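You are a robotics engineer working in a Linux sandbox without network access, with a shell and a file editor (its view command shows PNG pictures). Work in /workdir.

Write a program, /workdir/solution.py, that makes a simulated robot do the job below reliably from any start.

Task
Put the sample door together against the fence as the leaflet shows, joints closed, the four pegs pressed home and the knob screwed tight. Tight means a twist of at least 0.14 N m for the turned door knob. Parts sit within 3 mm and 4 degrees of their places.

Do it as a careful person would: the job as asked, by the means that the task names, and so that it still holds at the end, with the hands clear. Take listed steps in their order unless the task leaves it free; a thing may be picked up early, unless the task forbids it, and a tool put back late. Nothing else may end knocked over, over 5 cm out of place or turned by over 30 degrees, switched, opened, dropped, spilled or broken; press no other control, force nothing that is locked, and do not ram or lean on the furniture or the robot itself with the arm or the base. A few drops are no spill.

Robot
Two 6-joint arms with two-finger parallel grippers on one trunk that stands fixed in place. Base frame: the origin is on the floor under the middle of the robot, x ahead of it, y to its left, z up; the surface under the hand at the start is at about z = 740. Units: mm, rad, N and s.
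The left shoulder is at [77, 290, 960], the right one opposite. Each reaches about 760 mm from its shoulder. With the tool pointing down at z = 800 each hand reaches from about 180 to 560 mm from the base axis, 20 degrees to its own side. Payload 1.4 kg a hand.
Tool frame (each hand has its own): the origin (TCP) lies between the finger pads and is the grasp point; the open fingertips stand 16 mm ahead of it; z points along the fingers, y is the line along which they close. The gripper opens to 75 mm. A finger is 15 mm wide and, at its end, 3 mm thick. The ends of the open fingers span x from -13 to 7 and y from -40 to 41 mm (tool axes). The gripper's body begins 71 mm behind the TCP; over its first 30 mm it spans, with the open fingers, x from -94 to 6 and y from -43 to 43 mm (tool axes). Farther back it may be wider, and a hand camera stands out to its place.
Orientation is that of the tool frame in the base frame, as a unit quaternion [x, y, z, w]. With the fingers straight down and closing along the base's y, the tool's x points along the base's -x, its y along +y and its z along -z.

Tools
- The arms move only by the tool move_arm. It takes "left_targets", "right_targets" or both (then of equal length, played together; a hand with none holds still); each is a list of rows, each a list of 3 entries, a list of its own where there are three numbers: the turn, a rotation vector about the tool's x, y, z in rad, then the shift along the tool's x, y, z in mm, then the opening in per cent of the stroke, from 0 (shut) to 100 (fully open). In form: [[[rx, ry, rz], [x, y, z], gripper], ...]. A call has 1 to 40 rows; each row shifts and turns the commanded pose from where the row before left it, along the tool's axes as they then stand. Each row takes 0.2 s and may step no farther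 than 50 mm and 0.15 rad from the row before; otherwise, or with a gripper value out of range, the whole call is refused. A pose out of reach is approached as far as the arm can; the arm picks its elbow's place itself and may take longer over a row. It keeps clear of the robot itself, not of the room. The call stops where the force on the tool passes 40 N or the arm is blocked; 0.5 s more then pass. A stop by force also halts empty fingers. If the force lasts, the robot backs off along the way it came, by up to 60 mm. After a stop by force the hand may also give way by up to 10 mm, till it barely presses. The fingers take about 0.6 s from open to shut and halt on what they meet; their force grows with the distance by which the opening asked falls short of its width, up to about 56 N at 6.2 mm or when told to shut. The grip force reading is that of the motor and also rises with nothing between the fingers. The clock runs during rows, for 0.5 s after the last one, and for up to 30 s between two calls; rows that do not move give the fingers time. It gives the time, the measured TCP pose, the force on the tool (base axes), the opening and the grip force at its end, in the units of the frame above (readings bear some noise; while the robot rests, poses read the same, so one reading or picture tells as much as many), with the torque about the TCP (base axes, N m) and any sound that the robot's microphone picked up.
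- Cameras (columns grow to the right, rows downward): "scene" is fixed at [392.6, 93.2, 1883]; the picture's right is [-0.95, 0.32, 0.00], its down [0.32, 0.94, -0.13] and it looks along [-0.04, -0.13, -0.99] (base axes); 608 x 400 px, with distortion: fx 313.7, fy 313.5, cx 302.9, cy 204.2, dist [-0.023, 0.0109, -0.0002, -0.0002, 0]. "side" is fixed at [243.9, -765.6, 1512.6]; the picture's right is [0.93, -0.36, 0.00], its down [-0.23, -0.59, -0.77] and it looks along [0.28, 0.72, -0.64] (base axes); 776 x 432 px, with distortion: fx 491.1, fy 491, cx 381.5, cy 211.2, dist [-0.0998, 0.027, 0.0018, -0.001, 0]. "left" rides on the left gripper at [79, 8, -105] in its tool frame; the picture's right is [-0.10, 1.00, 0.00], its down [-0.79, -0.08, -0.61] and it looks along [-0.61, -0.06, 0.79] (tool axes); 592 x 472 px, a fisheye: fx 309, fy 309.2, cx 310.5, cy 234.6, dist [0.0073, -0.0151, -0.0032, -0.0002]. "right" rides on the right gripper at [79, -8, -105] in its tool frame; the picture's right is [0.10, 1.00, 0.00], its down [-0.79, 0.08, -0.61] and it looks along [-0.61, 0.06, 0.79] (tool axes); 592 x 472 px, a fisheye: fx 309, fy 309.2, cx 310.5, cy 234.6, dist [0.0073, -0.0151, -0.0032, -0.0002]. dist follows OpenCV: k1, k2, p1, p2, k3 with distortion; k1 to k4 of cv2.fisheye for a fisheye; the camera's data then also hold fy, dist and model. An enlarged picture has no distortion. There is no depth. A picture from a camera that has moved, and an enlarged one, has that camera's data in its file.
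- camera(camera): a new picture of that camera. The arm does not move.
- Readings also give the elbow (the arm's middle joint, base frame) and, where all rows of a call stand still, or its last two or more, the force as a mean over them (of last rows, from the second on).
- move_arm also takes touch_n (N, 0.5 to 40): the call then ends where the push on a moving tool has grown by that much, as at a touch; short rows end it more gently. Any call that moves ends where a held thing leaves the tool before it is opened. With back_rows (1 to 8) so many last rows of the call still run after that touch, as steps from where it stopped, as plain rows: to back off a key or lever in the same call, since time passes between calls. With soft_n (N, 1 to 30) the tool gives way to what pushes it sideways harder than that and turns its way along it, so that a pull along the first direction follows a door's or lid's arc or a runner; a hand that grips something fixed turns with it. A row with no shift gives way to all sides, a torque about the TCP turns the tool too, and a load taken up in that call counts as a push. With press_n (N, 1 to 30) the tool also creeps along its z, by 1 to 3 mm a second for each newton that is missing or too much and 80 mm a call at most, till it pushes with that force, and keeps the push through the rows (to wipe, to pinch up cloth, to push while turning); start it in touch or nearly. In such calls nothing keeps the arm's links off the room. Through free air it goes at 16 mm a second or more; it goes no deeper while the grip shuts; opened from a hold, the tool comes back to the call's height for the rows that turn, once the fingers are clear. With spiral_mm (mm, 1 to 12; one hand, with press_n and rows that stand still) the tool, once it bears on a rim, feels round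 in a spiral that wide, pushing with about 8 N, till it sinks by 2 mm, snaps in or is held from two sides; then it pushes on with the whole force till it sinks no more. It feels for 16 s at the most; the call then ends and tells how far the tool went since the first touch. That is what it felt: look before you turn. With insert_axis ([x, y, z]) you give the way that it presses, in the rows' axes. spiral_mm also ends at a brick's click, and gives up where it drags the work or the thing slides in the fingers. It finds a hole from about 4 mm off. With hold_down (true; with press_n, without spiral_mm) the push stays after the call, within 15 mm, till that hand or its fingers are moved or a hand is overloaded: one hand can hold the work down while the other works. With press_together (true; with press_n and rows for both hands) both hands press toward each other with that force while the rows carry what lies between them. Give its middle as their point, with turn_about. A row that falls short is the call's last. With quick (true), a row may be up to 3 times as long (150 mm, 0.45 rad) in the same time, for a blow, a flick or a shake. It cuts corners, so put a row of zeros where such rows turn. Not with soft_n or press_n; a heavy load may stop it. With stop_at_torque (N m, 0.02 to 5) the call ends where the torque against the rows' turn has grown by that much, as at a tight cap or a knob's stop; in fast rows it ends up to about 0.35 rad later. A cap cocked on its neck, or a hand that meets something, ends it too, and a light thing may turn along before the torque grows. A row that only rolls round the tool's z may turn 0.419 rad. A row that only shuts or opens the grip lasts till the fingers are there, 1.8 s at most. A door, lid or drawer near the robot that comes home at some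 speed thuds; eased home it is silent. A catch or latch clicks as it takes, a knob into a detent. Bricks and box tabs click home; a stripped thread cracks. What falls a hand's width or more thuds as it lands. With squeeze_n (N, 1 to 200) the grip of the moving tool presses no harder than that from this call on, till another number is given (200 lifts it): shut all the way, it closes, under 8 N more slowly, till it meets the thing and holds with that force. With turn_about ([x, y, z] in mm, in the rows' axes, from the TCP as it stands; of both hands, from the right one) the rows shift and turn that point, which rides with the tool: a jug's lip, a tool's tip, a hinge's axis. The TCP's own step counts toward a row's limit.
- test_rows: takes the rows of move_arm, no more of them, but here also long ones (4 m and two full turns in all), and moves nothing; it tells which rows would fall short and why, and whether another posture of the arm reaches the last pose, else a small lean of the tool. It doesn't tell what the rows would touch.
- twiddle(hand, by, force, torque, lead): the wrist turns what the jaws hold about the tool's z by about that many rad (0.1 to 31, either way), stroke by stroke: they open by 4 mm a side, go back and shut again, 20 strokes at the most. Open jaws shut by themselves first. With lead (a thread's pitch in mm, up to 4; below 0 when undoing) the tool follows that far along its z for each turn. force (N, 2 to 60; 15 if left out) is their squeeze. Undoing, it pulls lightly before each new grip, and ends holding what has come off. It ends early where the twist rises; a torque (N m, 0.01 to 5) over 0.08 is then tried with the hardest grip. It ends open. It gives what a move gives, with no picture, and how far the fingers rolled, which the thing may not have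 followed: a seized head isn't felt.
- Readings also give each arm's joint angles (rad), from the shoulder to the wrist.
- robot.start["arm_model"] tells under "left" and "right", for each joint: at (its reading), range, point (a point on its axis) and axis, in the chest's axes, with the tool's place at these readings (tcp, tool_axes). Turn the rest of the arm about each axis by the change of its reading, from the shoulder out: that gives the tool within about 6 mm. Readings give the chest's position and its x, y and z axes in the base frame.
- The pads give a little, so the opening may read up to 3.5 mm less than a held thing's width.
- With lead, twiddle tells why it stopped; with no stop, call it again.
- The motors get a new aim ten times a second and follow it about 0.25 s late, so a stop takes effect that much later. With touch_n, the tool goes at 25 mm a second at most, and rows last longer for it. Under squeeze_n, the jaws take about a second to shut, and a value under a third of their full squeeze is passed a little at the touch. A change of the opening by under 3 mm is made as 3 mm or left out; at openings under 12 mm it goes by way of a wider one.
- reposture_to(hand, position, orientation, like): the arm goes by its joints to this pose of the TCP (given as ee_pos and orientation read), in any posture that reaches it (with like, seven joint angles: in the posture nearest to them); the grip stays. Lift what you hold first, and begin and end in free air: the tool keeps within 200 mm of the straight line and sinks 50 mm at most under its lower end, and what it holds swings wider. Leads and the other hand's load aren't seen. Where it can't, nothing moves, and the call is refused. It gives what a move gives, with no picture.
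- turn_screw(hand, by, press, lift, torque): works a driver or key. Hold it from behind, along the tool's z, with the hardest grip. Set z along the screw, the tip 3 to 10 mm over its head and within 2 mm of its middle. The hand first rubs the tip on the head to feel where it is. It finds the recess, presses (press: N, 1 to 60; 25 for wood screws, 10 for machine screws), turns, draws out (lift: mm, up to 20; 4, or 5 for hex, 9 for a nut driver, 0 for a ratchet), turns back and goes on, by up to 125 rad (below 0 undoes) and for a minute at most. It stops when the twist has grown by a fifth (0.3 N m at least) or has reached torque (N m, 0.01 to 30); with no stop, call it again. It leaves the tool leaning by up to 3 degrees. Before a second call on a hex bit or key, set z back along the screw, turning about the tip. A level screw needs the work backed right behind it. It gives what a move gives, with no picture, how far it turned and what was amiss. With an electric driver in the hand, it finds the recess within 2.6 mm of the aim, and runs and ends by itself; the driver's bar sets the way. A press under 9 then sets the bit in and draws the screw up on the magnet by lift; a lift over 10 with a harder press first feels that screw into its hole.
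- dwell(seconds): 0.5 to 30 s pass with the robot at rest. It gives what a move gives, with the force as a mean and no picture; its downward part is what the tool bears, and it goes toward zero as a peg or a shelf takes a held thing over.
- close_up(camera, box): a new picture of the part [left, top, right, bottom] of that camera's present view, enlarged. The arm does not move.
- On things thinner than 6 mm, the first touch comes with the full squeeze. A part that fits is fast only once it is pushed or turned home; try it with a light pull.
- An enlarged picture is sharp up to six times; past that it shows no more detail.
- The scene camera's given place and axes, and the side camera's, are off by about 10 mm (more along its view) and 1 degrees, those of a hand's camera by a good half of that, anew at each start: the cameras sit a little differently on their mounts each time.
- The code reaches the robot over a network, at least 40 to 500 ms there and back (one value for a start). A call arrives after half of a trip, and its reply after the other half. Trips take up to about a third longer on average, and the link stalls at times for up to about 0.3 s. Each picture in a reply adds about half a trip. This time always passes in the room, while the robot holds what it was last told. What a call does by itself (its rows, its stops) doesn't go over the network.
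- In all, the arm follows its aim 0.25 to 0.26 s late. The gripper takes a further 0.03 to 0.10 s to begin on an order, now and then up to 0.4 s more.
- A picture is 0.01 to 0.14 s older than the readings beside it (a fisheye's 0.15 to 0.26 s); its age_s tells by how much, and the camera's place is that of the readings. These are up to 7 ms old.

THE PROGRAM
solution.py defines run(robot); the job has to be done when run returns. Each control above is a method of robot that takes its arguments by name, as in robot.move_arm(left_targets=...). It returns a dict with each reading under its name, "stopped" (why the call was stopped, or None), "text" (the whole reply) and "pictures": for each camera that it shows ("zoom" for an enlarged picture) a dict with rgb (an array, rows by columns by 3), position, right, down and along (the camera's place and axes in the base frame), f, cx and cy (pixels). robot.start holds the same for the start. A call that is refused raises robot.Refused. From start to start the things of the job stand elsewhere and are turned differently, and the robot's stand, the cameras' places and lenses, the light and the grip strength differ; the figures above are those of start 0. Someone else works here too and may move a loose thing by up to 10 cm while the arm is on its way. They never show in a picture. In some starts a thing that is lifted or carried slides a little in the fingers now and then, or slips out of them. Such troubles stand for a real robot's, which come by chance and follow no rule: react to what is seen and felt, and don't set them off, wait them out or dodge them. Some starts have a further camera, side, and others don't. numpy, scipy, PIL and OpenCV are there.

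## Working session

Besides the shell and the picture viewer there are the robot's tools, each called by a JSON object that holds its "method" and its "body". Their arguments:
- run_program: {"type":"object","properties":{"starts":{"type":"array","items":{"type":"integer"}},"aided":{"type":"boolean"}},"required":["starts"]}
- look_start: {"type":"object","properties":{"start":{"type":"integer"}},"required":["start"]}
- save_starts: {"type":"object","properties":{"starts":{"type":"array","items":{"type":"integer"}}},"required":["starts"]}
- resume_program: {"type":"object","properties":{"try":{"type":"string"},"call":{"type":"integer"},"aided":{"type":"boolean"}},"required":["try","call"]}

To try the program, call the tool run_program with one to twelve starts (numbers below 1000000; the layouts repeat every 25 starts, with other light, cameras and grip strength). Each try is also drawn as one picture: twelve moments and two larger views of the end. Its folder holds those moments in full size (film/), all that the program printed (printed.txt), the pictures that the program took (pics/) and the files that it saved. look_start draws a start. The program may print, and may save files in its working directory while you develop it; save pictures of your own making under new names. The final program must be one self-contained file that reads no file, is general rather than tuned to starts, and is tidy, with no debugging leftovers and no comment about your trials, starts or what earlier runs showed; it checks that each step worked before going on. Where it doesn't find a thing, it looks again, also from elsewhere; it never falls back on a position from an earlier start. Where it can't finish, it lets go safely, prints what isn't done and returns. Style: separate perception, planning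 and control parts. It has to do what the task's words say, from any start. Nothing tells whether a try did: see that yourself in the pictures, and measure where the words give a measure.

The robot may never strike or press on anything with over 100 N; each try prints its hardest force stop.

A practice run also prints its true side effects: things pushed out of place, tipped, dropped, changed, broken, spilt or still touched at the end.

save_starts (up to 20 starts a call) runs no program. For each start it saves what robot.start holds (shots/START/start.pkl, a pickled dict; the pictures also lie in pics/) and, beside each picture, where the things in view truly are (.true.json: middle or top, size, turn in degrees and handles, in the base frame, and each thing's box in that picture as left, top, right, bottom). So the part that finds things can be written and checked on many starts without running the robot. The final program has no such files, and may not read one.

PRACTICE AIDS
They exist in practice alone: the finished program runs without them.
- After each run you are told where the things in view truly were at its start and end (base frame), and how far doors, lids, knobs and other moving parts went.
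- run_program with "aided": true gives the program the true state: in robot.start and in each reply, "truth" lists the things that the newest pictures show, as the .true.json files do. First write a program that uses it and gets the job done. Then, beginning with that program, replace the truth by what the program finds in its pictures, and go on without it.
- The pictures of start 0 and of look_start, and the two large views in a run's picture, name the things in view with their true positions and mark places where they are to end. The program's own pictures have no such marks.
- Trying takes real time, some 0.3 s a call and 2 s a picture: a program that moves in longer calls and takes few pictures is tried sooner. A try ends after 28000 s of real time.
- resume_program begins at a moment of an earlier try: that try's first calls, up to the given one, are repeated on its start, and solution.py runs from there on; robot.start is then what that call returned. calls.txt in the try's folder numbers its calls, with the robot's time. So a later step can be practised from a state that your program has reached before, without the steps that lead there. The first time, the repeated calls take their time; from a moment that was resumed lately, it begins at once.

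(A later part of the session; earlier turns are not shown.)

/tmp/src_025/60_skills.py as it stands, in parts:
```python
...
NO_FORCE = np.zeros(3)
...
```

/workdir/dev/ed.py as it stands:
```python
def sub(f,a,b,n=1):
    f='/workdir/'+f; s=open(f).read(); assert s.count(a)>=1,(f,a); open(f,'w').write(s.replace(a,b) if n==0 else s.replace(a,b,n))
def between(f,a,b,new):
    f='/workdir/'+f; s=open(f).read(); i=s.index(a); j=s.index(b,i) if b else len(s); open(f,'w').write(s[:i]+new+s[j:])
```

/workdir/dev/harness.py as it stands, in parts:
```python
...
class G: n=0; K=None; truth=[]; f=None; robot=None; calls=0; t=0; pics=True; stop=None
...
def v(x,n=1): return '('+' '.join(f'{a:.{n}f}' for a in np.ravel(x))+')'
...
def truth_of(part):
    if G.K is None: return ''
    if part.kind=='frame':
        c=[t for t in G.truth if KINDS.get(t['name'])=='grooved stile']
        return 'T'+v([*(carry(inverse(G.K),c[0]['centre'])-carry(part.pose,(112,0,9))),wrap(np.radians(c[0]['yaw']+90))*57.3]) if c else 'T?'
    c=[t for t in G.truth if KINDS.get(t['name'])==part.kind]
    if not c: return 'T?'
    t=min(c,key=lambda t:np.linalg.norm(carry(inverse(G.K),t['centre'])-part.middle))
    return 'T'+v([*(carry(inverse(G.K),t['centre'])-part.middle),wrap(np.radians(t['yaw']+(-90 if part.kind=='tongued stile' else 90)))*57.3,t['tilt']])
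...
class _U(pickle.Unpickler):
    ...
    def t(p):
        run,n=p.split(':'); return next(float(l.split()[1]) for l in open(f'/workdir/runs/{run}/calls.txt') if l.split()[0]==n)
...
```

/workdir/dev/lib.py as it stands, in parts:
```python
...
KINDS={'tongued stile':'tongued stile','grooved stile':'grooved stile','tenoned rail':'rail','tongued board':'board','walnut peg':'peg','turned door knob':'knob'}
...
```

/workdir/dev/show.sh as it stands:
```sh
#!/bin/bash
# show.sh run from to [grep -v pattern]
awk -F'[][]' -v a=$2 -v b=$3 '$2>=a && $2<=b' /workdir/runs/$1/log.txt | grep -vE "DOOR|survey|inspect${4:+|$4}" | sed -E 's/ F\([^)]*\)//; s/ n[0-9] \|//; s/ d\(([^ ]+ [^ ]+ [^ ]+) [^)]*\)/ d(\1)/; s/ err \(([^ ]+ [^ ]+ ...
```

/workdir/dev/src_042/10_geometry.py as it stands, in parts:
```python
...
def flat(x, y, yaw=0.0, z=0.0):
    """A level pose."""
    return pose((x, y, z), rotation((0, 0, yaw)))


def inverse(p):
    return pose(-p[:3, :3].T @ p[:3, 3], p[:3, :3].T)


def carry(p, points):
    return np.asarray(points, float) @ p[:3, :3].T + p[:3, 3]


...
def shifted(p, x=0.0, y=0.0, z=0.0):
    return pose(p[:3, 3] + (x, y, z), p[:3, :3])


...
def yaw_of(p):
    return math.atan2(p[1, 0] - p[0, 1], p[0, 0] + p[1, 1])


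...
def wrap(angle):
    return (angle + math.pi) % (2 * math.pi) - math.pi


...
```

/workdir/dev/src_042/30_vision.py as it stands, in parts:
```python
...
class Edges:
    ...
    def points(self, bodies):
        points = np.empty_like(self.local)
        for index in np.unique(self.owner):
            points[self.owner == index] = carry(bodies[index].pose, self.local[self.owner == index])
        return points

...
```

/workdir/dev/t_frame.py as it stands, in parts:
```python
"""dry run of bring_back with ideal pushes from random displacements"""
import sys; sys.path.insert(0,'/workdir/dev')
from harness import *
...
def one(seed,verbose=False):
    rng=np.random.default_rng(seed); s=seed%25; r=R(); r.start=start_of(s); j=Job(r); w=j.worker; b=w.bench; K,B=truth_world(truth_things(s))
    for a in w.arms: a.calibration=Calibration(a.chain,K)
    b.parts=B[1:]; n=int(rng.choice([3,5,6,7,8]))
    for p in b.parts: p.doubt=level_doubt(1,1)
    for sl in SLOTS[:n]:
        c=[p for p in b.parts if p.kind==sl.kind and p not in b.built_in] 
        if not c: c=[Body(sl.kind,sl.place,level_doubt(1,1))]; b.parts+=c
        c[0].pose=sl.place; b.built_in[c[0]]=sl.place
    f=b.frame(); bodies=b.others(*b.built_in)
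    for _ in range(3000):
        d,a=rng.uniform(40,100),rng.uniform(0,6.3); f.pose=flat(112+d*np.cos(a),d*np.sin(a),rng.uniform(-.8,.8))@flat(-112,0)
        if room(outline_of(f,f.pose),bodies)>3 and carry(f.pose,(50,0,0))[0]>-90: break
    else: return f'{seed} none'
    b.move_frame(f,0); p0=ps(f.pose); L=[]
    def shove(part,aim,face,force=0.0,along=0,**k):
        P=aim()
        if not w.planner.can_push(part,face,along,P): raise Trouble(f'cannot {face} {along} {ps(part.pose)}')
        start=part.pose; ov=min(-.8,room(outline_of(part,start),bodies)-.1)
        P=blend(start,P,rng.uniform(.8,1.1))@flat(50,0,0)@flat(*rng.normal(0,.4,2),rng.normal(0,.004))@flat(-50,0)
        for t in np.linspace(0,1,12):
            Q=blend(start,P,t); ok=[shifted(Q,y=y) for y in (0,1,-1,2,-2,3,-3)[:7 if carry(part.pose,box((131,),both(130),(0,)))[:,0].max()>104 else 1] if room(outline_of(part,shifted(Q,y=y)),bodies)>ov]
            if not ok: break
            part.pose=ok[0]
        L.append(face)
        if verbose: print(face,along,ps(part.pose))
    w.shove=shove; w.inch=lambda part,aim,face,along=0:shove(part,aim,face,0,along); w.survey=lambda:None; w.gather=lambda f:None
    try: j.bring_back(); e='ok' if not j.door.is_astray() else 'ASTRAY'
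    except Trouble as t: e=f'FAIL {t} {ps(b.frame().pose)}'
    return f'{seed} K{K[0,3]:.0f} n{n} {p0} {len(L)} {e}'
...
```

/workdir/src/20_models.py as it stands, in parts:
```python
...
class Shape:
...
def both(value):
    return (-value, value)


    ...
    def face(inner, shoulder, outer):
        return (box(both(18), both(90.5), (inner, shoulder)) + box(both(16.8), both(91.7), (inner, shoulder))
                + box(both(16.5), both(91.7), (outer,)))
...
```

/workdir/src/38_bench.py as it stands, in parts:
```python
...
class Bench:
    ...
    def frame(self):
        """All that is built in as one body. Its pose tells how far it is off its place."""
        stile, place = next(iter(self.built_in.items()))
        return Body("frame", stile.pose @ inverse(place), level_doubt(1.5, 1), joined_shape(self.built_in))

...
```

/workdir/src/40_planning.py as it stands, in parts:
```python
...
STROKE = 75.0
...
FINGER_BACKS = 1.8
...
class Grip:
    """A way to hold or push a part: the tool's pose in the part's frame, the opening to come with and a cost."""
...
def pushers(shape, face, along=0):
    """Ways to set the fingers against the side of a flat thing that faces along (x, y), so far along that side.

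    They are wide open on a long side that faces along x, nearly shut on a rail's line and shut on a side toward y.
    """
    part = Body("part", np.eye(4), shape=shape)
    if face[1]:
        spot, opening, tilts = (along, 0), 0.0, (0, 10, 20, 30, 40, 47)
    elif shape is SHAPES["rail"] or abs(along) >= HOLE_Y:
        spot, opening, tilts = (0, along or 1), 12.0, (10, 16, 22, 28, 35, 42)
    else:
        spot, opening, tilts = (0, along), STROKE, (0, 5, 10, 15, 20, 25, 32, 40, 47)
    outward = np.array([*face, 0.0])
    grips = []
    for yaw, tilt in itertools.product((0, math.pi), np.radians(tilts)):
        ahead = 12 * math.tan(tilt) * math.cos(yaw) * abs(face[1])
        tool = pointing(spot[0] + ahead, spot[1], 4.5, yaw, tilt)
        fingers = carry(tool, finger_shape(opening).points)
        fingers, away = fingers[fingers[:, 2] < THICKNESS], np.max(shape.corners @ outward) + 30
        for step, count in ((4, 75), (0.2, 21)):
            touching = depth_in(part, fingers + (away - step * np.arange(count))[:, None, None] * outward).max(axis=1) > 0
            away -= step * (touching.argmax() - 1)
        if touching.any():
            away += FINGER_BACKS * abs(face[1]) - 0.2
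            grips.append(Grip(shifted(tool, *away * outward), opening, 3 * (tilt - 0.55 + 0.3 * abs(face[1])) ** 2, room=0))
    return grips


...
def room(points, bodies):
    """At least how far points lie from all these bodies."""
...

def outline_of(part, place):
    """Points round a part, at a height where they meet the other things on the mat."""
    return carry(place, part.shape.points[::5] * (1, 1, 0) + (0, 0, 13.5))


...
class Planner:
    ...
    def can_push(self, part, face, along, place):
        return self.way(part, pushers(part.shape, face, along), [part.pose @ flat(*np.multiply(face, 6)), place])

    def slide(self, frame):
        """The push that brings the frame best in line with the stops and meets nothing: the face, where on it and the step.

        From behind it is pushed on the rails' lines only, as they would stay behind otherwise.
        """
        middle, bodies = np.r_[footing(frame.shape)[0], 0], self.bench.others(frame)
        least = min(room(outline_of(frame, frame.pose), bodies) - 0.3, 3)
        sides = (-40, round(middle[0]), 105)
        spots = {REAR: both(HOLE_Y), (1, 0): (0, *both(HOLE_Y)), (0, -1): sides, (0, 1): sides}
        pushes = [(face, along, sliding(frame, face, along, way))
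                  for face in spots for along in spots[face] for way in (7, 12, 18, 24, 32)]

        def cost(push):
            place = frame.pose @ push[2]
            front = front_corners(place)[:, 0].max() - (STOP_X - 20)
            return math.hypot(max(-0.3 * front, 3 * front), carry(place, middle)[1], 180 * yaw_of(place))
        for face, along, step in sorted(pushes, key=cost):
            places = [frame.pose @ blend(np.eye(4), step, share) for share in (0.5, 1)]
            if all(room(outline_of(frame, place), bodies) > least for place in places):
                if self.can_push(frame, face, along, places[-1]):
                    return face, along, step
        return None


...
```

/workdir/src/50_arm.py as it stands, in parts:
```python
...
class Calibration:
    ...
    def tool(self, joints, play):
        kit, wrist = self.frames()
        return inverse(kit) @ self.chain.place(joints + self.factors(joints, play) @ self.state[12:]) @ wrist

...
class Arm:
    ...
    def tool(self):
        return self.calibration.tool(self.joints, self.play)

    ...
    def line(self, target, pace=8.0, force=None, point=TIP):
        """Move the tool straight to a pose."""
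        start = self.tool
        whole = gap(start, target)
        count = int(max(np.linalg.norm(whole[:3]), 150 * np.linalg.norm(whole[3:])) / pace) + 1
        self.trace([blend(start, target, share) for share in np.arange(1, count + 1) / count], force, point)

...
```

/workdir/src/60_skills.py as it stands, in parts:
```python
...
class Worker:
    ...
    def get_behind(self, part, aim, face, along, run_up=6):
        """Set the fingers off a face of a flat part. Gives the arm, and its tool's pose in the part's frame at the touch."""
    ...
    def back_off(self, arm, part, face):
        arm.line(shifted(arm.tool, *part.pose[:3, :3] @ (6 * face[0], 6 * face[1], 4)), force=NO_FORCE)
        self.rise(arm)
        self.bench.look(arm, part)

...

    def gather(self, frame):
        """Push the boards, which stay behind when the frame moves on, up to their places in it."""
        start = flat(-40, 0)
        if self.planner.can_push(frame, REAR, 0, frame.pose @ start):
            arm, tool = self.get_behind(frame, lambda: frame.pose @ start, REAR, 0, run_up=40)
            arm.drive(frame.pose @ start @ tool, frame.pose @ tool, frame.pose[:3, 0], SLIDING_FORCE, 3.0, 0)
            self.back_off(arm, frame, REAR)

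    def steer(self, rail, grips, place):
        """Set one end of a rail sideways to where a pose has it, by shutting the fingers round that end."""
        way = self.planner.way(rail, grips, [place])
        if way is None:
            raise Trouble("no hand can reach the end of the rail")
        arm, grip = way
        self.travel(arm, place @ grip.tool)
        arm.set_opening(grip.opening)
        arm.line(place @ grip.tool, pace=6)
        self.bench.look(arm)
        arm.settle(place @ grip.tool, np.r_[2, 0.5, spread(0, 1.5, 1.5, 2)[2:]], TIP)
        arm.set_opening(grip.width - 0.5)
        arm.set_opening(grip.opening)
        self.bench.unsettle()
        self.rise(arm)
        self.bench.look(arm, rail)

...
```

```bash
cd /workdir && cat > /tmp/e9.py <<'EOF'
import sys; sys.path.insert(0,'/workdir/dev')
from ed import *
sub('src/40_planning.py','''def outline_of(part, place):
    """Points round a part, at a height where they meet the other things on the mat."""
    return carry(place, part.shape.points[::5] * (1, 1, 0) + (0, 0, 13.5))''','''def outline_of(part, place, height=13.5):
    """Points round a part, at a height where they meet the other things on the mat."""
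    return carry(place, part.shape.points[::5] * (1, 1, 0) + (0, 0, height))''')
sub('src/40_planning.py','room(outline_of(frame, frame.pose), bodies)','room(outline_of(frame, frame.pose, 7), bodies)')
sub('src/40_planning.py','room(outline_of(frame, place), bodies)','room(outline_of(frame, place, 7), bodies)')
sub('src/40_planning.py','''    They are wide open on a long side that faces along x, nearly shut on a rail's line and shut on a side toward y.
''','''    They are wide open on a long side that faces along x, nearly shut on a rail's line and shut on a side toward y.
    Where there is no other way, the hand stands crosswise.
''')
sub('src/40_planning.py','''    for yaw, tilt in itertools.product((0, math.pi), np.radians(tilts)):
        ahead''','''    crosswise = itertools.product(both(math.pi / 2), np.radians((0, 10))) if opening < STROKE else ()
    for yaw, tilt in (*itertools.product((0, math.pi), np.radians(tilts)), *crosswise):
        ahead''')
sub('src/40_planning.py','''            away += FINGER_BACKS * abs(face[1]) - 0.2
            grips.append(Grip(shifted(tool, *away * outward), opening, 3 * (tilt - 0.55 + 0.3 * abs(face[1])) ** 2, room=0))''',
'''            away += FINGER_BACKS * abs(tool[:3, 1] @ outward) - 0.2
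            cost = 3 * (tilt - 0.55 + 0.3 * abs(face[1])) ** 2 + 5 * abs(math.sin(yaw))
            grips.append(Grip(shifted(tool, *away * outward), opening, cost, room=0))''')
for a in ('outline_of(f,f.pose)','outline_of(part,start)','outline_of(part,shifted(Q,y=y))'): sub('dev/t_frame.py',a,a[:-1]+',7)')
sub('dev/t_frame.py','ov=min(-.8,room(outline_of(part,start,7),bodies)-.1)','ov=min(-.5,room(outline_of(part,start,7),bodies)-.01)')
EOF
python3 /tmp/e9.py; time python3 dev/t_frame.py
```

```text
11 K460 n3 (-65.8 -61.3 0.0 29.0 0.0) 40 FAIL it doesn't go in between the stops (-83.7 -29.2 0.0 27.2 0.0)
26 K460 n8 (-81.9 -51.2 0.0 12.3 0.0) 45 FAIL it doesn't go in between the stops (-32.3 -6.5 0.0 2.1 0.0)
38 K460 n5 (-64.8 28.7 0.0 -1.4 0.0) 41 FAIL it doesn't go in between the stops (-34.2 -8.1 0.0 3.0 0.0)
42 K510 n3 (-83.5 9.2 0.0 6.3 0.0) 40 FAIL it doesn't go in between the stops (-28.4 -1.8 0.0 0.2 0.0)
43 K510 n6 (-48.8 35.3 0.0 -4.5 0.0) 40 FAIL it doesn't go in between the stops (-30.3 -3.6 0.0 1.1 0.0)
51 K460 n5 (-74.3 40.6 0.0 -0.7 0.0) 41 FAIL it doesn't go in between the stops (-34.1 7.7 0.0 -2.8 0.0)
54 [9, 9, 9, 9, 9, 10, 10, 10, 10, 10, 10, 10, 10, 11, 11, 11, 11, 11, 11, 11, 11, 11, 12, 12, 12, 12, 12, 12, 13, 13, 13, 13, 13, 13, 14, 14, 14, 14, 14, 14, 14, 15, 15, 16, 17, 17, 17, 18, 18, 18, 20, 26, 27, 29]
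real	1m8.829s
user	2m7.634s
sys	0m0.447s
```

```bash
cd /workdir && for s in 11 26 42 43; do python3 dev/t_frame.py $s | sed -n '1,16p' | tail -9; echo; done
```

```text
(0, -1) -40 (-83.7 -29.2 0.0 27.2 0.0)
(0, -1) -40 (-83.7 -29.2 0.0 27.2 0.0)
(0, -1) -40 (-83.7 -29.2 0.0 27.2 0.0)
(0, -1) -40 (-83.7 -29.2 0.0 27.2 0.0)
(0, -1) -40 (-83.7 -29.2 0.0 27.2 0.0)
(0, -1) -40 (-83.7 -29.2 0.0 27.2 0.0)
(0, -1) -40 (-83.7 -29.2 0.0 27.2 0.0)
(0, -1) -40 (-83.7 -29.2 0.0 27.2 0.0)
(0, -1) -40 (-83.7 -29.2 0.0 27.2 0.0)

(-1, 0) 110.0 (-32.3 -6.4 0.0 2.3 0.0)
(0, 1) 105 (-32.3 -6.6 0.0 2.2 0.0)
(-1, 0) 110.0 (-32.3 -6.6 0.0 2.2 0.0)
(0, 1) 105 (-32.3 -6.6 0.0 2.2 0.0)
(-1, 0) 110.0 (-32.3 -6.6 0.0 2.2 0.0)
(0, 1) 105 (-32.1 -6.6 0.0 2.2 0.0)
(-1, 0) 110.0 (-32.1 -6.6 0.0 2.2 0.0)
(0, 1) 105 (-32.3 -6.5 0.0 2.1 0.0)
(-1, 0) 110.0 (-32.3 -6.5 0.0 2.1 0.0)

(-1, 0) 110.0 (-54.6 -3.5 0.0 -0.2 0.0)
(-1, 0) 110.0 (-49.3 -0.8 0.0 -2.5 0.0)
(-1, 0) -110.0 (-38.2 -6.7 0.0 2.3 0.0)
(1, 0) 0 (-53.7 -7.0 0.0 2.0 0.0)
(0, -1) -40 (-53.2 -2.1 0.0 0.7 0.0)
(-1, 0) 110.0 (-45.7 1.2 0.0 -2.9 0.0)
(-1, 0) -110.0 (-34.0 -4.9 0.0 2.9 0.0)
(-1, 0) 110.0 (-29.1 -2.2 0.0 0.5 0.0)
(-1, 0) 110.0 (-28.4 -1.8 0.0 0.2 0.0)

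(-1, 0) 110.0 (-30.3 -3.6 0.0 1.1 0.0)
(-1, 0) 110.0 (-30.3 -3.6 0.0 1.1 0.0)
(-1, 0) 110.0 (-30.3 -3.6 0.0 1.1 0.0)
(-1, 0) 110.0 (-30.3 -3.6 0.0 1.1 0.0)
(-1, 0) 110.0 (-30.3 -3.6 0.0 1.1 0.0)
(-1, 0) 110.0 (-30.3 -3.6 0.0 1.1 0.0)
(-1, 0) 110.0 (-30.3 -3.6 0.0 1.1 0.0)
(-1, 0) 110.0 (-30.3 -3.6 0.0 1.1 0.0)
(-1, 0) 110.0 (-30.3 -3.6 0.0 1.1 0.0)
```

{"method": "resume_program", "body": {"try": "037_start106", "call": 290, "aided": true}}

```text
start 106: the program ran to its end; ended at 1007 s after 226 calls; force stops 0; side effects: none; picture: runs/048_start106/film.png
truly, at the start (base frame, mm): tongued stile middle [344.0, -325.0, 771.0], turned 90.0 degrees; tenoned rail middle [500.0, -235.0, 766.0], turned -90.0 degrees; tenoned rail middle [500.0, -310.0, 766.0], turned -90.0 degrees; tongued board middle [354.0, 177.0, 766.0], turned -96.0 degrees; tongued board middle [424.0, 275.0, 766.0], turned -90.0 degrees; tongued board middle [498.0, 275.0, 766.0], turned -90.0 degrees; tongued board middle [572.0, 275.0, 766.0], turned -90.0 degrees; walnut peg middle [465.0, -405.0, 776.0], turned 0.0 degrees; walnut peg middle [503.0, -405.0, 776.0], turned 0.0 degrees; walnut peg middle [541.0, -405.0, 776.0], turned 0.0 degrees; walnut peg middle [579.0, -405.0, 776.0], turned 0.0 degrees; turned door knob middle [422.0, -364.0, 771.0], turned -117.0 degrees; sample door kit board middle [460.0, -30.0, 755.0], turned -90.0 degrees; grooved stile middle [572.0, -30.0, 766.0], turned -90.0 degrees
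truly, at the end (base frame, mm): tongued stile middle [344.0, -325.0, 771.0], turned 90.0 degrees; tenoned rail middle [321.0, 49.0, 766.0], turned 119.0 degrees; tenoned rail middle [445.0, -142.0, 766.0], turned -73.0 degrees; tongued board middle [472.0, -14.0, 766.0], turned -65.0 degrees; tongued board middle [437.0, -24.0, 766.0], turned -65.0 degrees; tongued board middle [403.0, -37.0, 766.0], turned -65.0 degrees; tongued board middle [419.0, 273.0, 766.0], turned 1.0 degrees; walnut peg middle [465.0, -405.0, 776.0], turned 0.0 degrees; walnut peg middle [503.0, -405.0, 776.0], turned 0.0 degrees; walnut peg middle [541.0, -405.0, 776.0], turned 0.0 degrees; walnut peg middle [579.0, -405.0, 776.0], turned 0.0 degrees; turned door knob middle [422.0, -364.0, 771.0], turned -117.0 degrees
the kit doesn't show as expected in the left camera
While bringing the frame back to the fence: the frame isn't where it was.
While clearing the board out of the way: no hand can take the board.
While clearing the board out of the way: no hand can take the board.
While clearing the board out of the way: no hand can take the board.
While clearing the board out of the way: no hand can take the board.
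While clearing the board out of the way: no hand can take the board.
While clearing the board out of the way: no hand can take the board.
While clearing the board out of the way: no hand can take the board.
While clearing the board out of the way: no hand can take the board.
While clearing the board out of the way: no hand can take the board.
Not done: clearing the board out of the way and the steps after it.
real 705 s, cpu 113 s, looks 102
```

```bash
cd /workdir; W=140 dev/show.sh 048_start106 320 1200 'line|settle|dip|swing' | sed -E 's/ sh [^ ]* d\([^)]*\)//; s/look #//; s/ LOW.*//' | head -90
```

```text
[321] slide (-56 -100.4 0 43.8 0) (0, -1) -40 (1.8 26.5 0 -7.8 0)
[323] 76 r (13.5 -234.2 69.1 43.1 19.8) frame (-57.1 -105.8 0 45.1 0) 0.67/482 T(3 2.4 0 44)
[325] 77 r (14.8 -232.7 68.2 45.2 20.2) frame (-57.2 -106.1 0 45.1 0) 0.69/494 T(3.2 2.7 0 44)
[339] 78 r (-21.7 -221.5 68.1 38.1 20.8) frame (-65.2 -83.8 0 37.7 0) 0.80/491 T(-0.4 -1.6 0 38)
[341] 79 r (-120.5 -127.7 67.7 37.5 24.6) frame (-64.1 -82.9 0 36.9 0) 0.72/679 T(-2.4 -1.4 0 38)
[353] 80 r (-92 -103.5 66.9 37.3 25.1) frame (-64.1 -82.8 0 36.9 0) 0.59/643 T(2.6 1.5 0 37)
[353] slide (-64.1 -82.8 0 36.9 0) (0, -1) -40 (1 19.9 0 -5.8 0)
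[355] 81 r (-11.9 -217.4 69.8 37.2 10.5) frame (-64.4 -83.7 0 37 0) 0.72/446 T(3 2.2 -0.1 37)
[364] 82 r (-35.9 -210.1 67.5 31.6 10) frame (-67.6 -67.9 0.1 32.4 0) 0.69/401 T(1 -1 -0.1 34)
[366] 83 r (-124 -107.7 68.3 32.3 20) frame (-65.6 -67.2 0.1 31.7 0) 0.64/665 T(-1.8 -0.6 -0.1 34)
[375] 84 r (-98.1 -86.7 68 32.2 19.1) frame (-65.4 -67.1 0.1 31.6 0) 0.68/611 T(1.1 0.4 -0.1 33)
[375] slide (-65.4 -67.1 0.1 31.6 0) (0, -1) -40 (0.6 14.9 0 -4.4 0)
[377] 85 r (-26.2 -204.9 67.1 31.7 10) frame (-66.5 -67.9 0.1 31.9 0) 0.77/434 T(2.4 0.7 -0.1 33)
[385] 86 r (-44.8 -200.1 66.5 27.7 9.9) frame (-68.8 -57.1 0.1 28 0) 0.62/395 T(0.9 -0.4 -0.1 30)
[387] 87 r (-127 -90.9 67.8 27.7 19.6) frame (-67.2 -56.5 0.1 27.5 0) 0.51/663 T(-1.2 -0.1 -0.2 30)
[401] 88 r (-93.2 -69.8 69.4 27.4 20.7) frame (-67.1 -56.5 0.1 27.5 0.1) 0.45/629 T(5.8 2.8 -0.2 28)
[401] slide (-67.1 -56.5 0.1 27.5 0.1) (0, -1) -40 (0.1 5.8 0 -1.7 0)
[403] 89 r (-35.8 -197 68.6 27.6 9.8) frame (-68.1 -57 0.1 27.6 0.1) 0.66/433 T(6.9 3.1 -0.2 28)
[410] 90 r (-46.3 -198.7 67.5 25.8 10.3) frame (-66.5 -54 0.1 26.5 0.1) 0.69/398 T(4.2 2.1 -0.2 28)
[412] 91 r (-126.2 -88.3 66.5 25.8 19.7) frame (-65.1 -53.9 0.1 26.3 0.1) 0.64/657 T(2.7 2.3 -0.2 28)
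[421] 92 r (-99.5 -72.1 67.9 26.8 19.8) frame (-65.2 -53.9 0.1 26.3 0.1) 0.55/611 T(2.7 2.3 -0.2 28)
[421] slide (-65.2 -53.9 0.1 26.3 0.1) (0, -1) 62 (0 24 0 0 0)
[423] 93 r (50.3 -151.8 69 26.3 20) frame (-61.4 -53.4 0.1 27.7 0.1) 0.74/332 T(0.2 -0.7 -0.2 28)
[433] 94 r (45.4 -124.3 67.8 28.1 20.4) frame (-71.2 -32.5 0.1 28 0.1) 0.77/325 T(-0.7 0.9 -0.2 28)
[435] 95 r (-130.5 -67.1 68.1 27.9 15.2) frame (-71 -33.3 0.1 29.1 0.1) 0.58/601 T(0.1 -0.1 -0.2 28)
[452] 96 r (-99.8 -51 67.7 29.1 15.5) frame (-70.8 -33.5 0.1 29.1 0.1) 0.43/603 T(5 3 -0.2 30)
[452] slide (-70.8 -33.5 0.1 29.1 0.1) (0, -1) -40 (1.8 26.5 0 -7.8 0)
[454] 97 r (-38.6 -174.8 70.2 29.1 10.1) frame (-66.9 -30.9 0.1 29.3 0.1) 0.66/445 T(1.3 0.1 -0.2 30)
[462] 98 r (-56.1 -150.8 69.1 21.5 11.2) frame (-78.3 -8.5 0.2 21.3 0.1) 0.23/468 T(8.9 -11.2 -0.2 29)
[464] 99 r (-139.8 -36.6 67.7 20.7 9.9) frame (-67.7 -10.5 0.2 16.6 0.1) 0.45/502 T(-4.6 -0.5 -0.2 29)
[466] 100 r (-135.6 -31.1 67.6 16.5 9.8) frame (-67.1 -10.3 0.2 16.4 0.1) 0.44/508 T(-5.3 -0.3 -0.2 29)
[475] 101 r (-97.6 -17.8 68.1 17.2 11) frame (-67.1 -10.7 0.2 16.6 0.1) 0.33/588 T(5.8 3.8 -0.2 25)
[475] slide (-67.1 -10.7 0.2 16.6 0.1) (1, 0) -110 (-16.3 9.6 0 -7.8 0)
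[477] 102 r (98.3 -73.2 71.3 16.6 35.2) frame (-68.5 -11 0.2 16.7 0.1) 0.18/190 T(7.2 3.8 -0.2 25)
[484] release grooved stile 0 left
[484] release rail 0 left
[484] fetch board None
[488] fetch board None
[492] fetch board None
[496] fetch board None
[500] fetch board None
[504] fetch board None
[508] fetch board None
[512] fetch board None
[516] fetch board None
```

```bash
cd /workdir && cat > /tmp/e10.py <<'EOF'
import sys; sys.path.insert(0,'/workdir/dev')
from ed import *
between('src/60_skills.py','    def gather(self','    def steer(self','''    def gather(self, frame):
        """Push the boards after the frame as it moves on, but not so far that they take the stile off the rails."""
        start, end = flat(-45, 0), flat(-13, 0)
        if self.planner.can_push(frame, REAR, 0, frame.pose @ start):
            arm, tool = self.get_behind(frame, lambda: frame.pose @ start, REAR, 0, run_up=45)
            arm.line(frame.pose @ end @ tool, 5, NO_FORCE)
            self.back_off(arm, frame, REAR)

''')
sub('dev/harness.py',"""        return 'T'+v([*(carry(inverse(G.K),c[0]['centre'])-carry(part.pose,(112,0,9))),wrap(np.radians(c[0]['yaw']+90))*57.3]) if c else 'T?'""",
"""        rel=lambda t:carry(inverse(G.K@part.pose),t['centre'])
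        return 'T'+' '.join(t['name'].split()[-1][0]+v([*rel(t)[:2],np.degrees(wrap(2*(np.radians(t['yaw']+90)-yaw_of(part.pose)))/2)],0) for t in G.truth if KINDS.get(t['name']) in FLAT_PARTS and abs(rel(t)[1])<150)""")
EOF
python3 /tmp/e10.py
```

```text
(no output)
```

{"method": "resume_program", "body": {"try": "037_start106", "call": 290, "aided": true}}

```text
start 106: the program ran to its end; ended at 1383 s after 373 calls; force stops 0; side effects: none; picture: runs/049_start106/film.png
truly, at the start (base frame, mm): tongued stile middle [344.0, -325.0, 771.0], turned 90.0 degrees; tenoned rail middle [500.0, -235.0, 766.0], turned -90.0 degrees; tenoned rail middle [500.0, -310.0, 766.0], turned -90.0 degrees; tongued board middle [354.0, 177.0, 766.0], turned -96.0 degrees; tongued board middle [424.0, 275.0, 766.0], turned -90.0 degrees; tongued board middle [498.0, 275.0, 766.0], turned -90.0 degrees; tongued board middle [572.0, 275.0, 766.0], turned -90.0 degrees; walnut peg middle [465.0, -405.0, 776.0], turned 0.0 degrees; walnut peg middle [503.0, -405.0, 776.0], turned 0.0 degrees; walnut peg middle [541.0, -405.0, 776.0], turned 0.0 degrees; walnut peg middle [579.0, -405.0, 776.0], turned 0.0 degrees; turned door knob middle [422.0, -364.0, 771.0], turned -117.0 degrees; sample door kit board middle [460.0, -30.0, 755.0], turned -90.0 degrees; grooved stile middle [572.0, -30.0, 766.0], turned -90.0 degrees
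truly, at the end (base frame, mm): tongued stile middle [332.0, -327.0, 771.0], turned 96.0 degrees; tenoned rail middle [334.0, 58.0, 766.0], turned 113.0 degrees; tenoned rail middle [416.0, -148.0, 766.0], turned -67.0 degrees; tongued board middle [425.0, -24.0, 766.0], turned -66.0 degrees; tongued board middle [392.0, -38.0, 766.0], turned -66.0 degrees; tongued board middle [359.0, -52.0, 766.0], turned -66.0 degrees; tongued board middle [421.0, 272.0, 766.0], turned 1.0 degrees; walnut peg middle [465.0, -405.0, 776.0], turned 0.0 degrees; walnut peg middle [503.0, -405.0, 776.0], turned 0.0 degrees; walnut peg middle [541.0, -405.0, 776.0], turned 0.0 degrees; walnut peg middle [579.0, -405.0, 776.0], turned 0.0 degrees; turned door knob middle [422.0, -364.0, 771.0], turned -117.0 degrees
the kit doesn't show as expected in the left camera
While bringing the frame back to the fence: the kit doesn't show as expected in the left camera.
While bringing the frame back to the fence: the right arm stopped short: out of reach.
While bringing the frame back to the fence: the right arm stopped short: out of reach.
While bringing the frame back to the fence: the right arm stopped short: out of reach.
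While bringing the frame back to the fence: the right arm stopped short: out of reach.
While bringing the frame back to the fence: the right arm stopped short: out of reach.
While bringing the frame back to the fence: the right arm stopped short: out of reach.
While bringing the frame back to the fence: the frame isn't where it was.
While clearing the grooved stile out of the way: no hand can take the grooved stile.
While clearing the grooved stile out of the way: no hand can take the grooved stile.
While clearing the grooved stile out of the way: no hand can take the grooved stile.
While clearing the grooved stile out of the way: no hand can take the grooved stile.
While clearing the grooved stile out of the way: no hand can take the grooved stile.
While clearing the grooved stile out of the way: no hand can take the grooved stile.
While clearing the grooved stile out of the way: no hand can take the grooved stile.
While clearing the grooved stile out of the way: no hand can take the grooved stile.
While clearing the grooved stile out of the way: no hand can take the grooved stile.
Not done: clearing the grooved stile out of the way and the steps after it.
real 830 s, cpu 167 s, looks 114
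```

```bash
cd /workdir; W=240 dev/show.sh 049_start106 320 1200 'line|settle|dip|swing' | sed -E 's/ \([^)]*\) sh [^ ]* d\([^)]*\)//; s/look #//; s/ LOW.*//; s/-0([ )])/0\1/g' | awk '/frame/{n++; if(n%2==1) next} {print}' | head -70
```

```text
[321] slide (-56.1 -100.5 0 43.8 0) (0, -1) -40 (1.8 26.5 0 -7.8 0)
[325] 77 r frame (-56.4 -106.8 0 45.3 0) 0.70/494 Ts(-176 -90 -45) r(26 111 0) r(21 -111 0) b(81 0 -1) b(45 1 -1) b(9 0 -1) s(116 0 -1)
[338] 79 r frame (-67.8 -81.9 0 36 0) 0.77/699 Ts(-164 -144 -36) r(16 111 0) r(22 -111 0) b(75 0 2) b(39 0 2) b(3 0 2) s(111 0 1)
[345] slide (-67.8 -81.8 0 36 0) (0, -1) -40 (1 19.9 0 -5.8 0)
[347] 81 r frame (-67.5 -82.3 0 35.9 0) 0.73/443 Ts(-164 -144 -36) r(16 111 0) r(22 -111 0) b(75 0 2) b(39 0 2) b(3 1 2) s(111 0 1)
[357] 83 r frame (-73.1 -65.9 0.1 30.9 0) 0.69/593 Tr(16 112 0) r(21 -111 0) b(75 0 2) b(38 1 3) b(1 1 3) s(110 1 1)
[363] slide (-73.2 -65.9 0.1 30.9 0) (1, 0) -110 (-3.7 1.9 0 -1.7 0)
[365] 85 r frame (-73.4 -68.5 0.1 32.2 0) 0.94/189 Tr(20 113 -1) r(20 -109 -1) b(76 0 1) b(39 2 2) b(2 3 2) s(112 0 0)
[378] 87 r frame (-74.4 -67 0.1 31 0) 0.73/582 Tr(18 112 0) r(21 -111 0) b(75 0 2) b(38 0 2) b(1 1 3) s(112 1 1)
[385] slide (-74.5 -67 0.1 31.1 0) (-1, 0) 110 (17.5 7.3 0 -7.8 0)
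[389] 89 l frame (-78.9 -67.6 0.1 31.1 0) 0.73/107 Tr(22 110 0) r(25 -113 0) b(79 -2 2) b(42 -1 2) b(5 -1 3) s(116 -1 1)
[402] 91 l frame (-63.7 -55.6 0.1 25.4 0) 0.66/658 Tr(21 110 1) r(21 -114 2) b(62 -1 7) b(23 -2 8) b(-13 -3 9) s(112 -1 1)
[415] slide (-63.7 -55.4 0.1 25.4 0) (0, -1) 62 (0 24 0 0 0)
[418] 93 r frame (-62.5 -57.4 0.1 25.7 0) 0.71/320 Tr(21 112 0) r(20 -111 1) b(64 1 5) b(27 1 5) b(-8 -1 5) s(112 1 0)
[431] 95 r frame (-69.7 -41.8 0.1 27.8 0) 0.66/595 Tr(21 112 0) r(16 -111 0) b(63 0 3) b(27 0 3) b(-9 0 3) s(111 0 -1)
[437] slide (-69.7 -41.9 0.1 27.8 0) (0, -1) 62 (0 32 0 0 0)
[439] 97 r frame (-71 -42 0.1 26.8 0) 0.73/325 Tr(21 112 1) r(19 -111 1) b(64 1 4) b(28 0 4) b(-7 -1 4) s(112 2 0)
[450] 99 l frame (-83.1 -19.5 0.1 30 0) 0.60/482 Tr(21 110 0) r(13 -111 0) b(64 -1 0) b(28 -1 0) b(-8 0 1) s(110 0 -1)
[457] slide (-83 -19.4 0.1 30 0) (1, 0) -110 (-16.3 9.6 0 -7.8 0)
[460] 101 r frame (-85.9 -18.6 0.1 28.6 0) 0.88/182 Tr(20 108 1) r(18 -113 1) b(66 -1 1) b(31 -2 1) b(-6 -3 1) s(112 0 0)
[477] look TROUBLE the kit doesn't show as expected in the left camera
[489] slide (-93 -20.3 0.1 26 0) (1, 0) -110 (-16.3 9.6 0 -7.8 0)
[491] 103 r frame (-93.3 -20.3 0.1 26 0) 0.87/183 Tr(20 110 1) r(20 -113 1) b(72 0 3) b(37 -1 3) b(0 -2 3) s(112 0 0)
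[508] 105 l frame (-107.4 -22.7 0.1 23.2 0) 0.76/332 Tr(26 109 0) r(21 -113 0) b(78 -2 1) b(42 -2 1) b(6 -2 1) s(116 -2 -1)
[515] slide (-107.7 -22.7 0.1 23.2 0) (-1, 0) 110 (17.5 7.3 0 -7.8 0)
[519] 107 r frame (-101.2 -24 0.1 23.4 0) 0.78/326 Tr(22 113 0) r(15 -109 0) b(73 1 1) b(37 2 1) b(1 2 1) s(111 1 -1)
[523] move_arm [('right hand out of reach, approached as far as the arm can', "row 7 (row 7: the arm would meet the robot's body; short by 6 mm and 0 rad)")]
[536] slide (-100.9 -24.3 0.2 23.4 0) (-1, 0) 110 (17.5 7.3 0 -7.8 0)
[538] 109 r frame (-101.1 -23.8 0.2 23.4 0) 0.84/336 Tr(22 113 0) r(15 -109 0) b(73 1 1) b(37 1 1) b(1 2 1) s(111 1 -1)
[540] move_arm [('right hand out of reach, approached as far as the arm can', "row 6 (row 6: the arm would meet the robot's body; short by 4 mm and 0 rad)")]
[553] slide (-101.1 -23.8 0.5 23.4 0) (-1, 0) 110 (17.5 7.3 0 -7.8 0)
[557] move_arm [('right hand out of reach, approached as far as the arm can', "row 6 (row 6: the arm would meet the robot's body; short by 6 mm and 0 rad)")]
[570] slide (-101 -24.1 1 23.4 0) (-1, 0) 110 (17.5 7.3 0 -7.8 0)
[572] 111 r frame (-101.1 -24.5 1 23.4 0) 0.84/336 Tr(22 113 0) r(15 -109 0) b(73 2 1) b(37 2 1) b(1 2 1) s(111 2 -1)
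[574] move_arm [('right hand out of reach, approached as far as the arm can', "row 6 (row 6: the arm would meet the robot's body; short by 4 mm and 0 rad)")]
[587] slide (-101.1 -24.5 1.9 23.4 0) (-1, 0) 110 (17.5 7.3 0 -7.8 0)
[591] move_arm [('right hand out of reach, approached as far as the arm can', "row 6 (row 6: the arm would meet the robot's body; short by 6 mm and 0 rad)")]
[604] slide (-101.5 -25 3.9 23.3 0) (-1, 0) 110 (17.5 7.3 0 -7.8 0)
[606] 113 r frame (-101.3 -26.2 3.9 23.3 0) 0.52/328 Tr(23 115 0) r(16 -107 0) b(74 3 1) b(38 4 1) b(2 4 1) s(112 3 -1)
[608] move_arm [('right hand out of reach, approached as far as the arm can', "row 6 (row 6: the arm would meet the robot's body; short by 6 mm and 0 rad)")]
[621] slide (-107.8 -17.2 31.3 21.8 0) (-1, 0) 110 (17.5 7.3 0 -7.8 0)
[631] release grooved stile 0 left
[631] release rail 0 left
[631] release rail 0 left
[631] release board 0 left
[631] release board 0 left
[631] fetch grooved stile None
[635] fetch grooved stile None
[639] fetch grooved stile None
[643] fetch grooved stile None
[647] fetch grooved stile None
[651] fetch grooved stile None
[655] fetch grooved stile None
[659] fetch grooved stile None
[663] fetch grooved stile None
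```

```bash
cd /workdir && ls && wc -l src/*
```

```text
build.py
dev
pics
runs
shots
showtruth.py
showtruth2.py
solution.py
src
start0
truth.txt
    14 src/00_head.py
    84 src/10_geometry.py
   237 src/20_models.py
   436 src/30_vision.py
   255 src/35_search.py
   261 src/38_bench.py
   553 src/40_planning.py
   500 src/50_arm.py
   481 src/60_skills.py
   270 src/70_job.py
  3091 total
```

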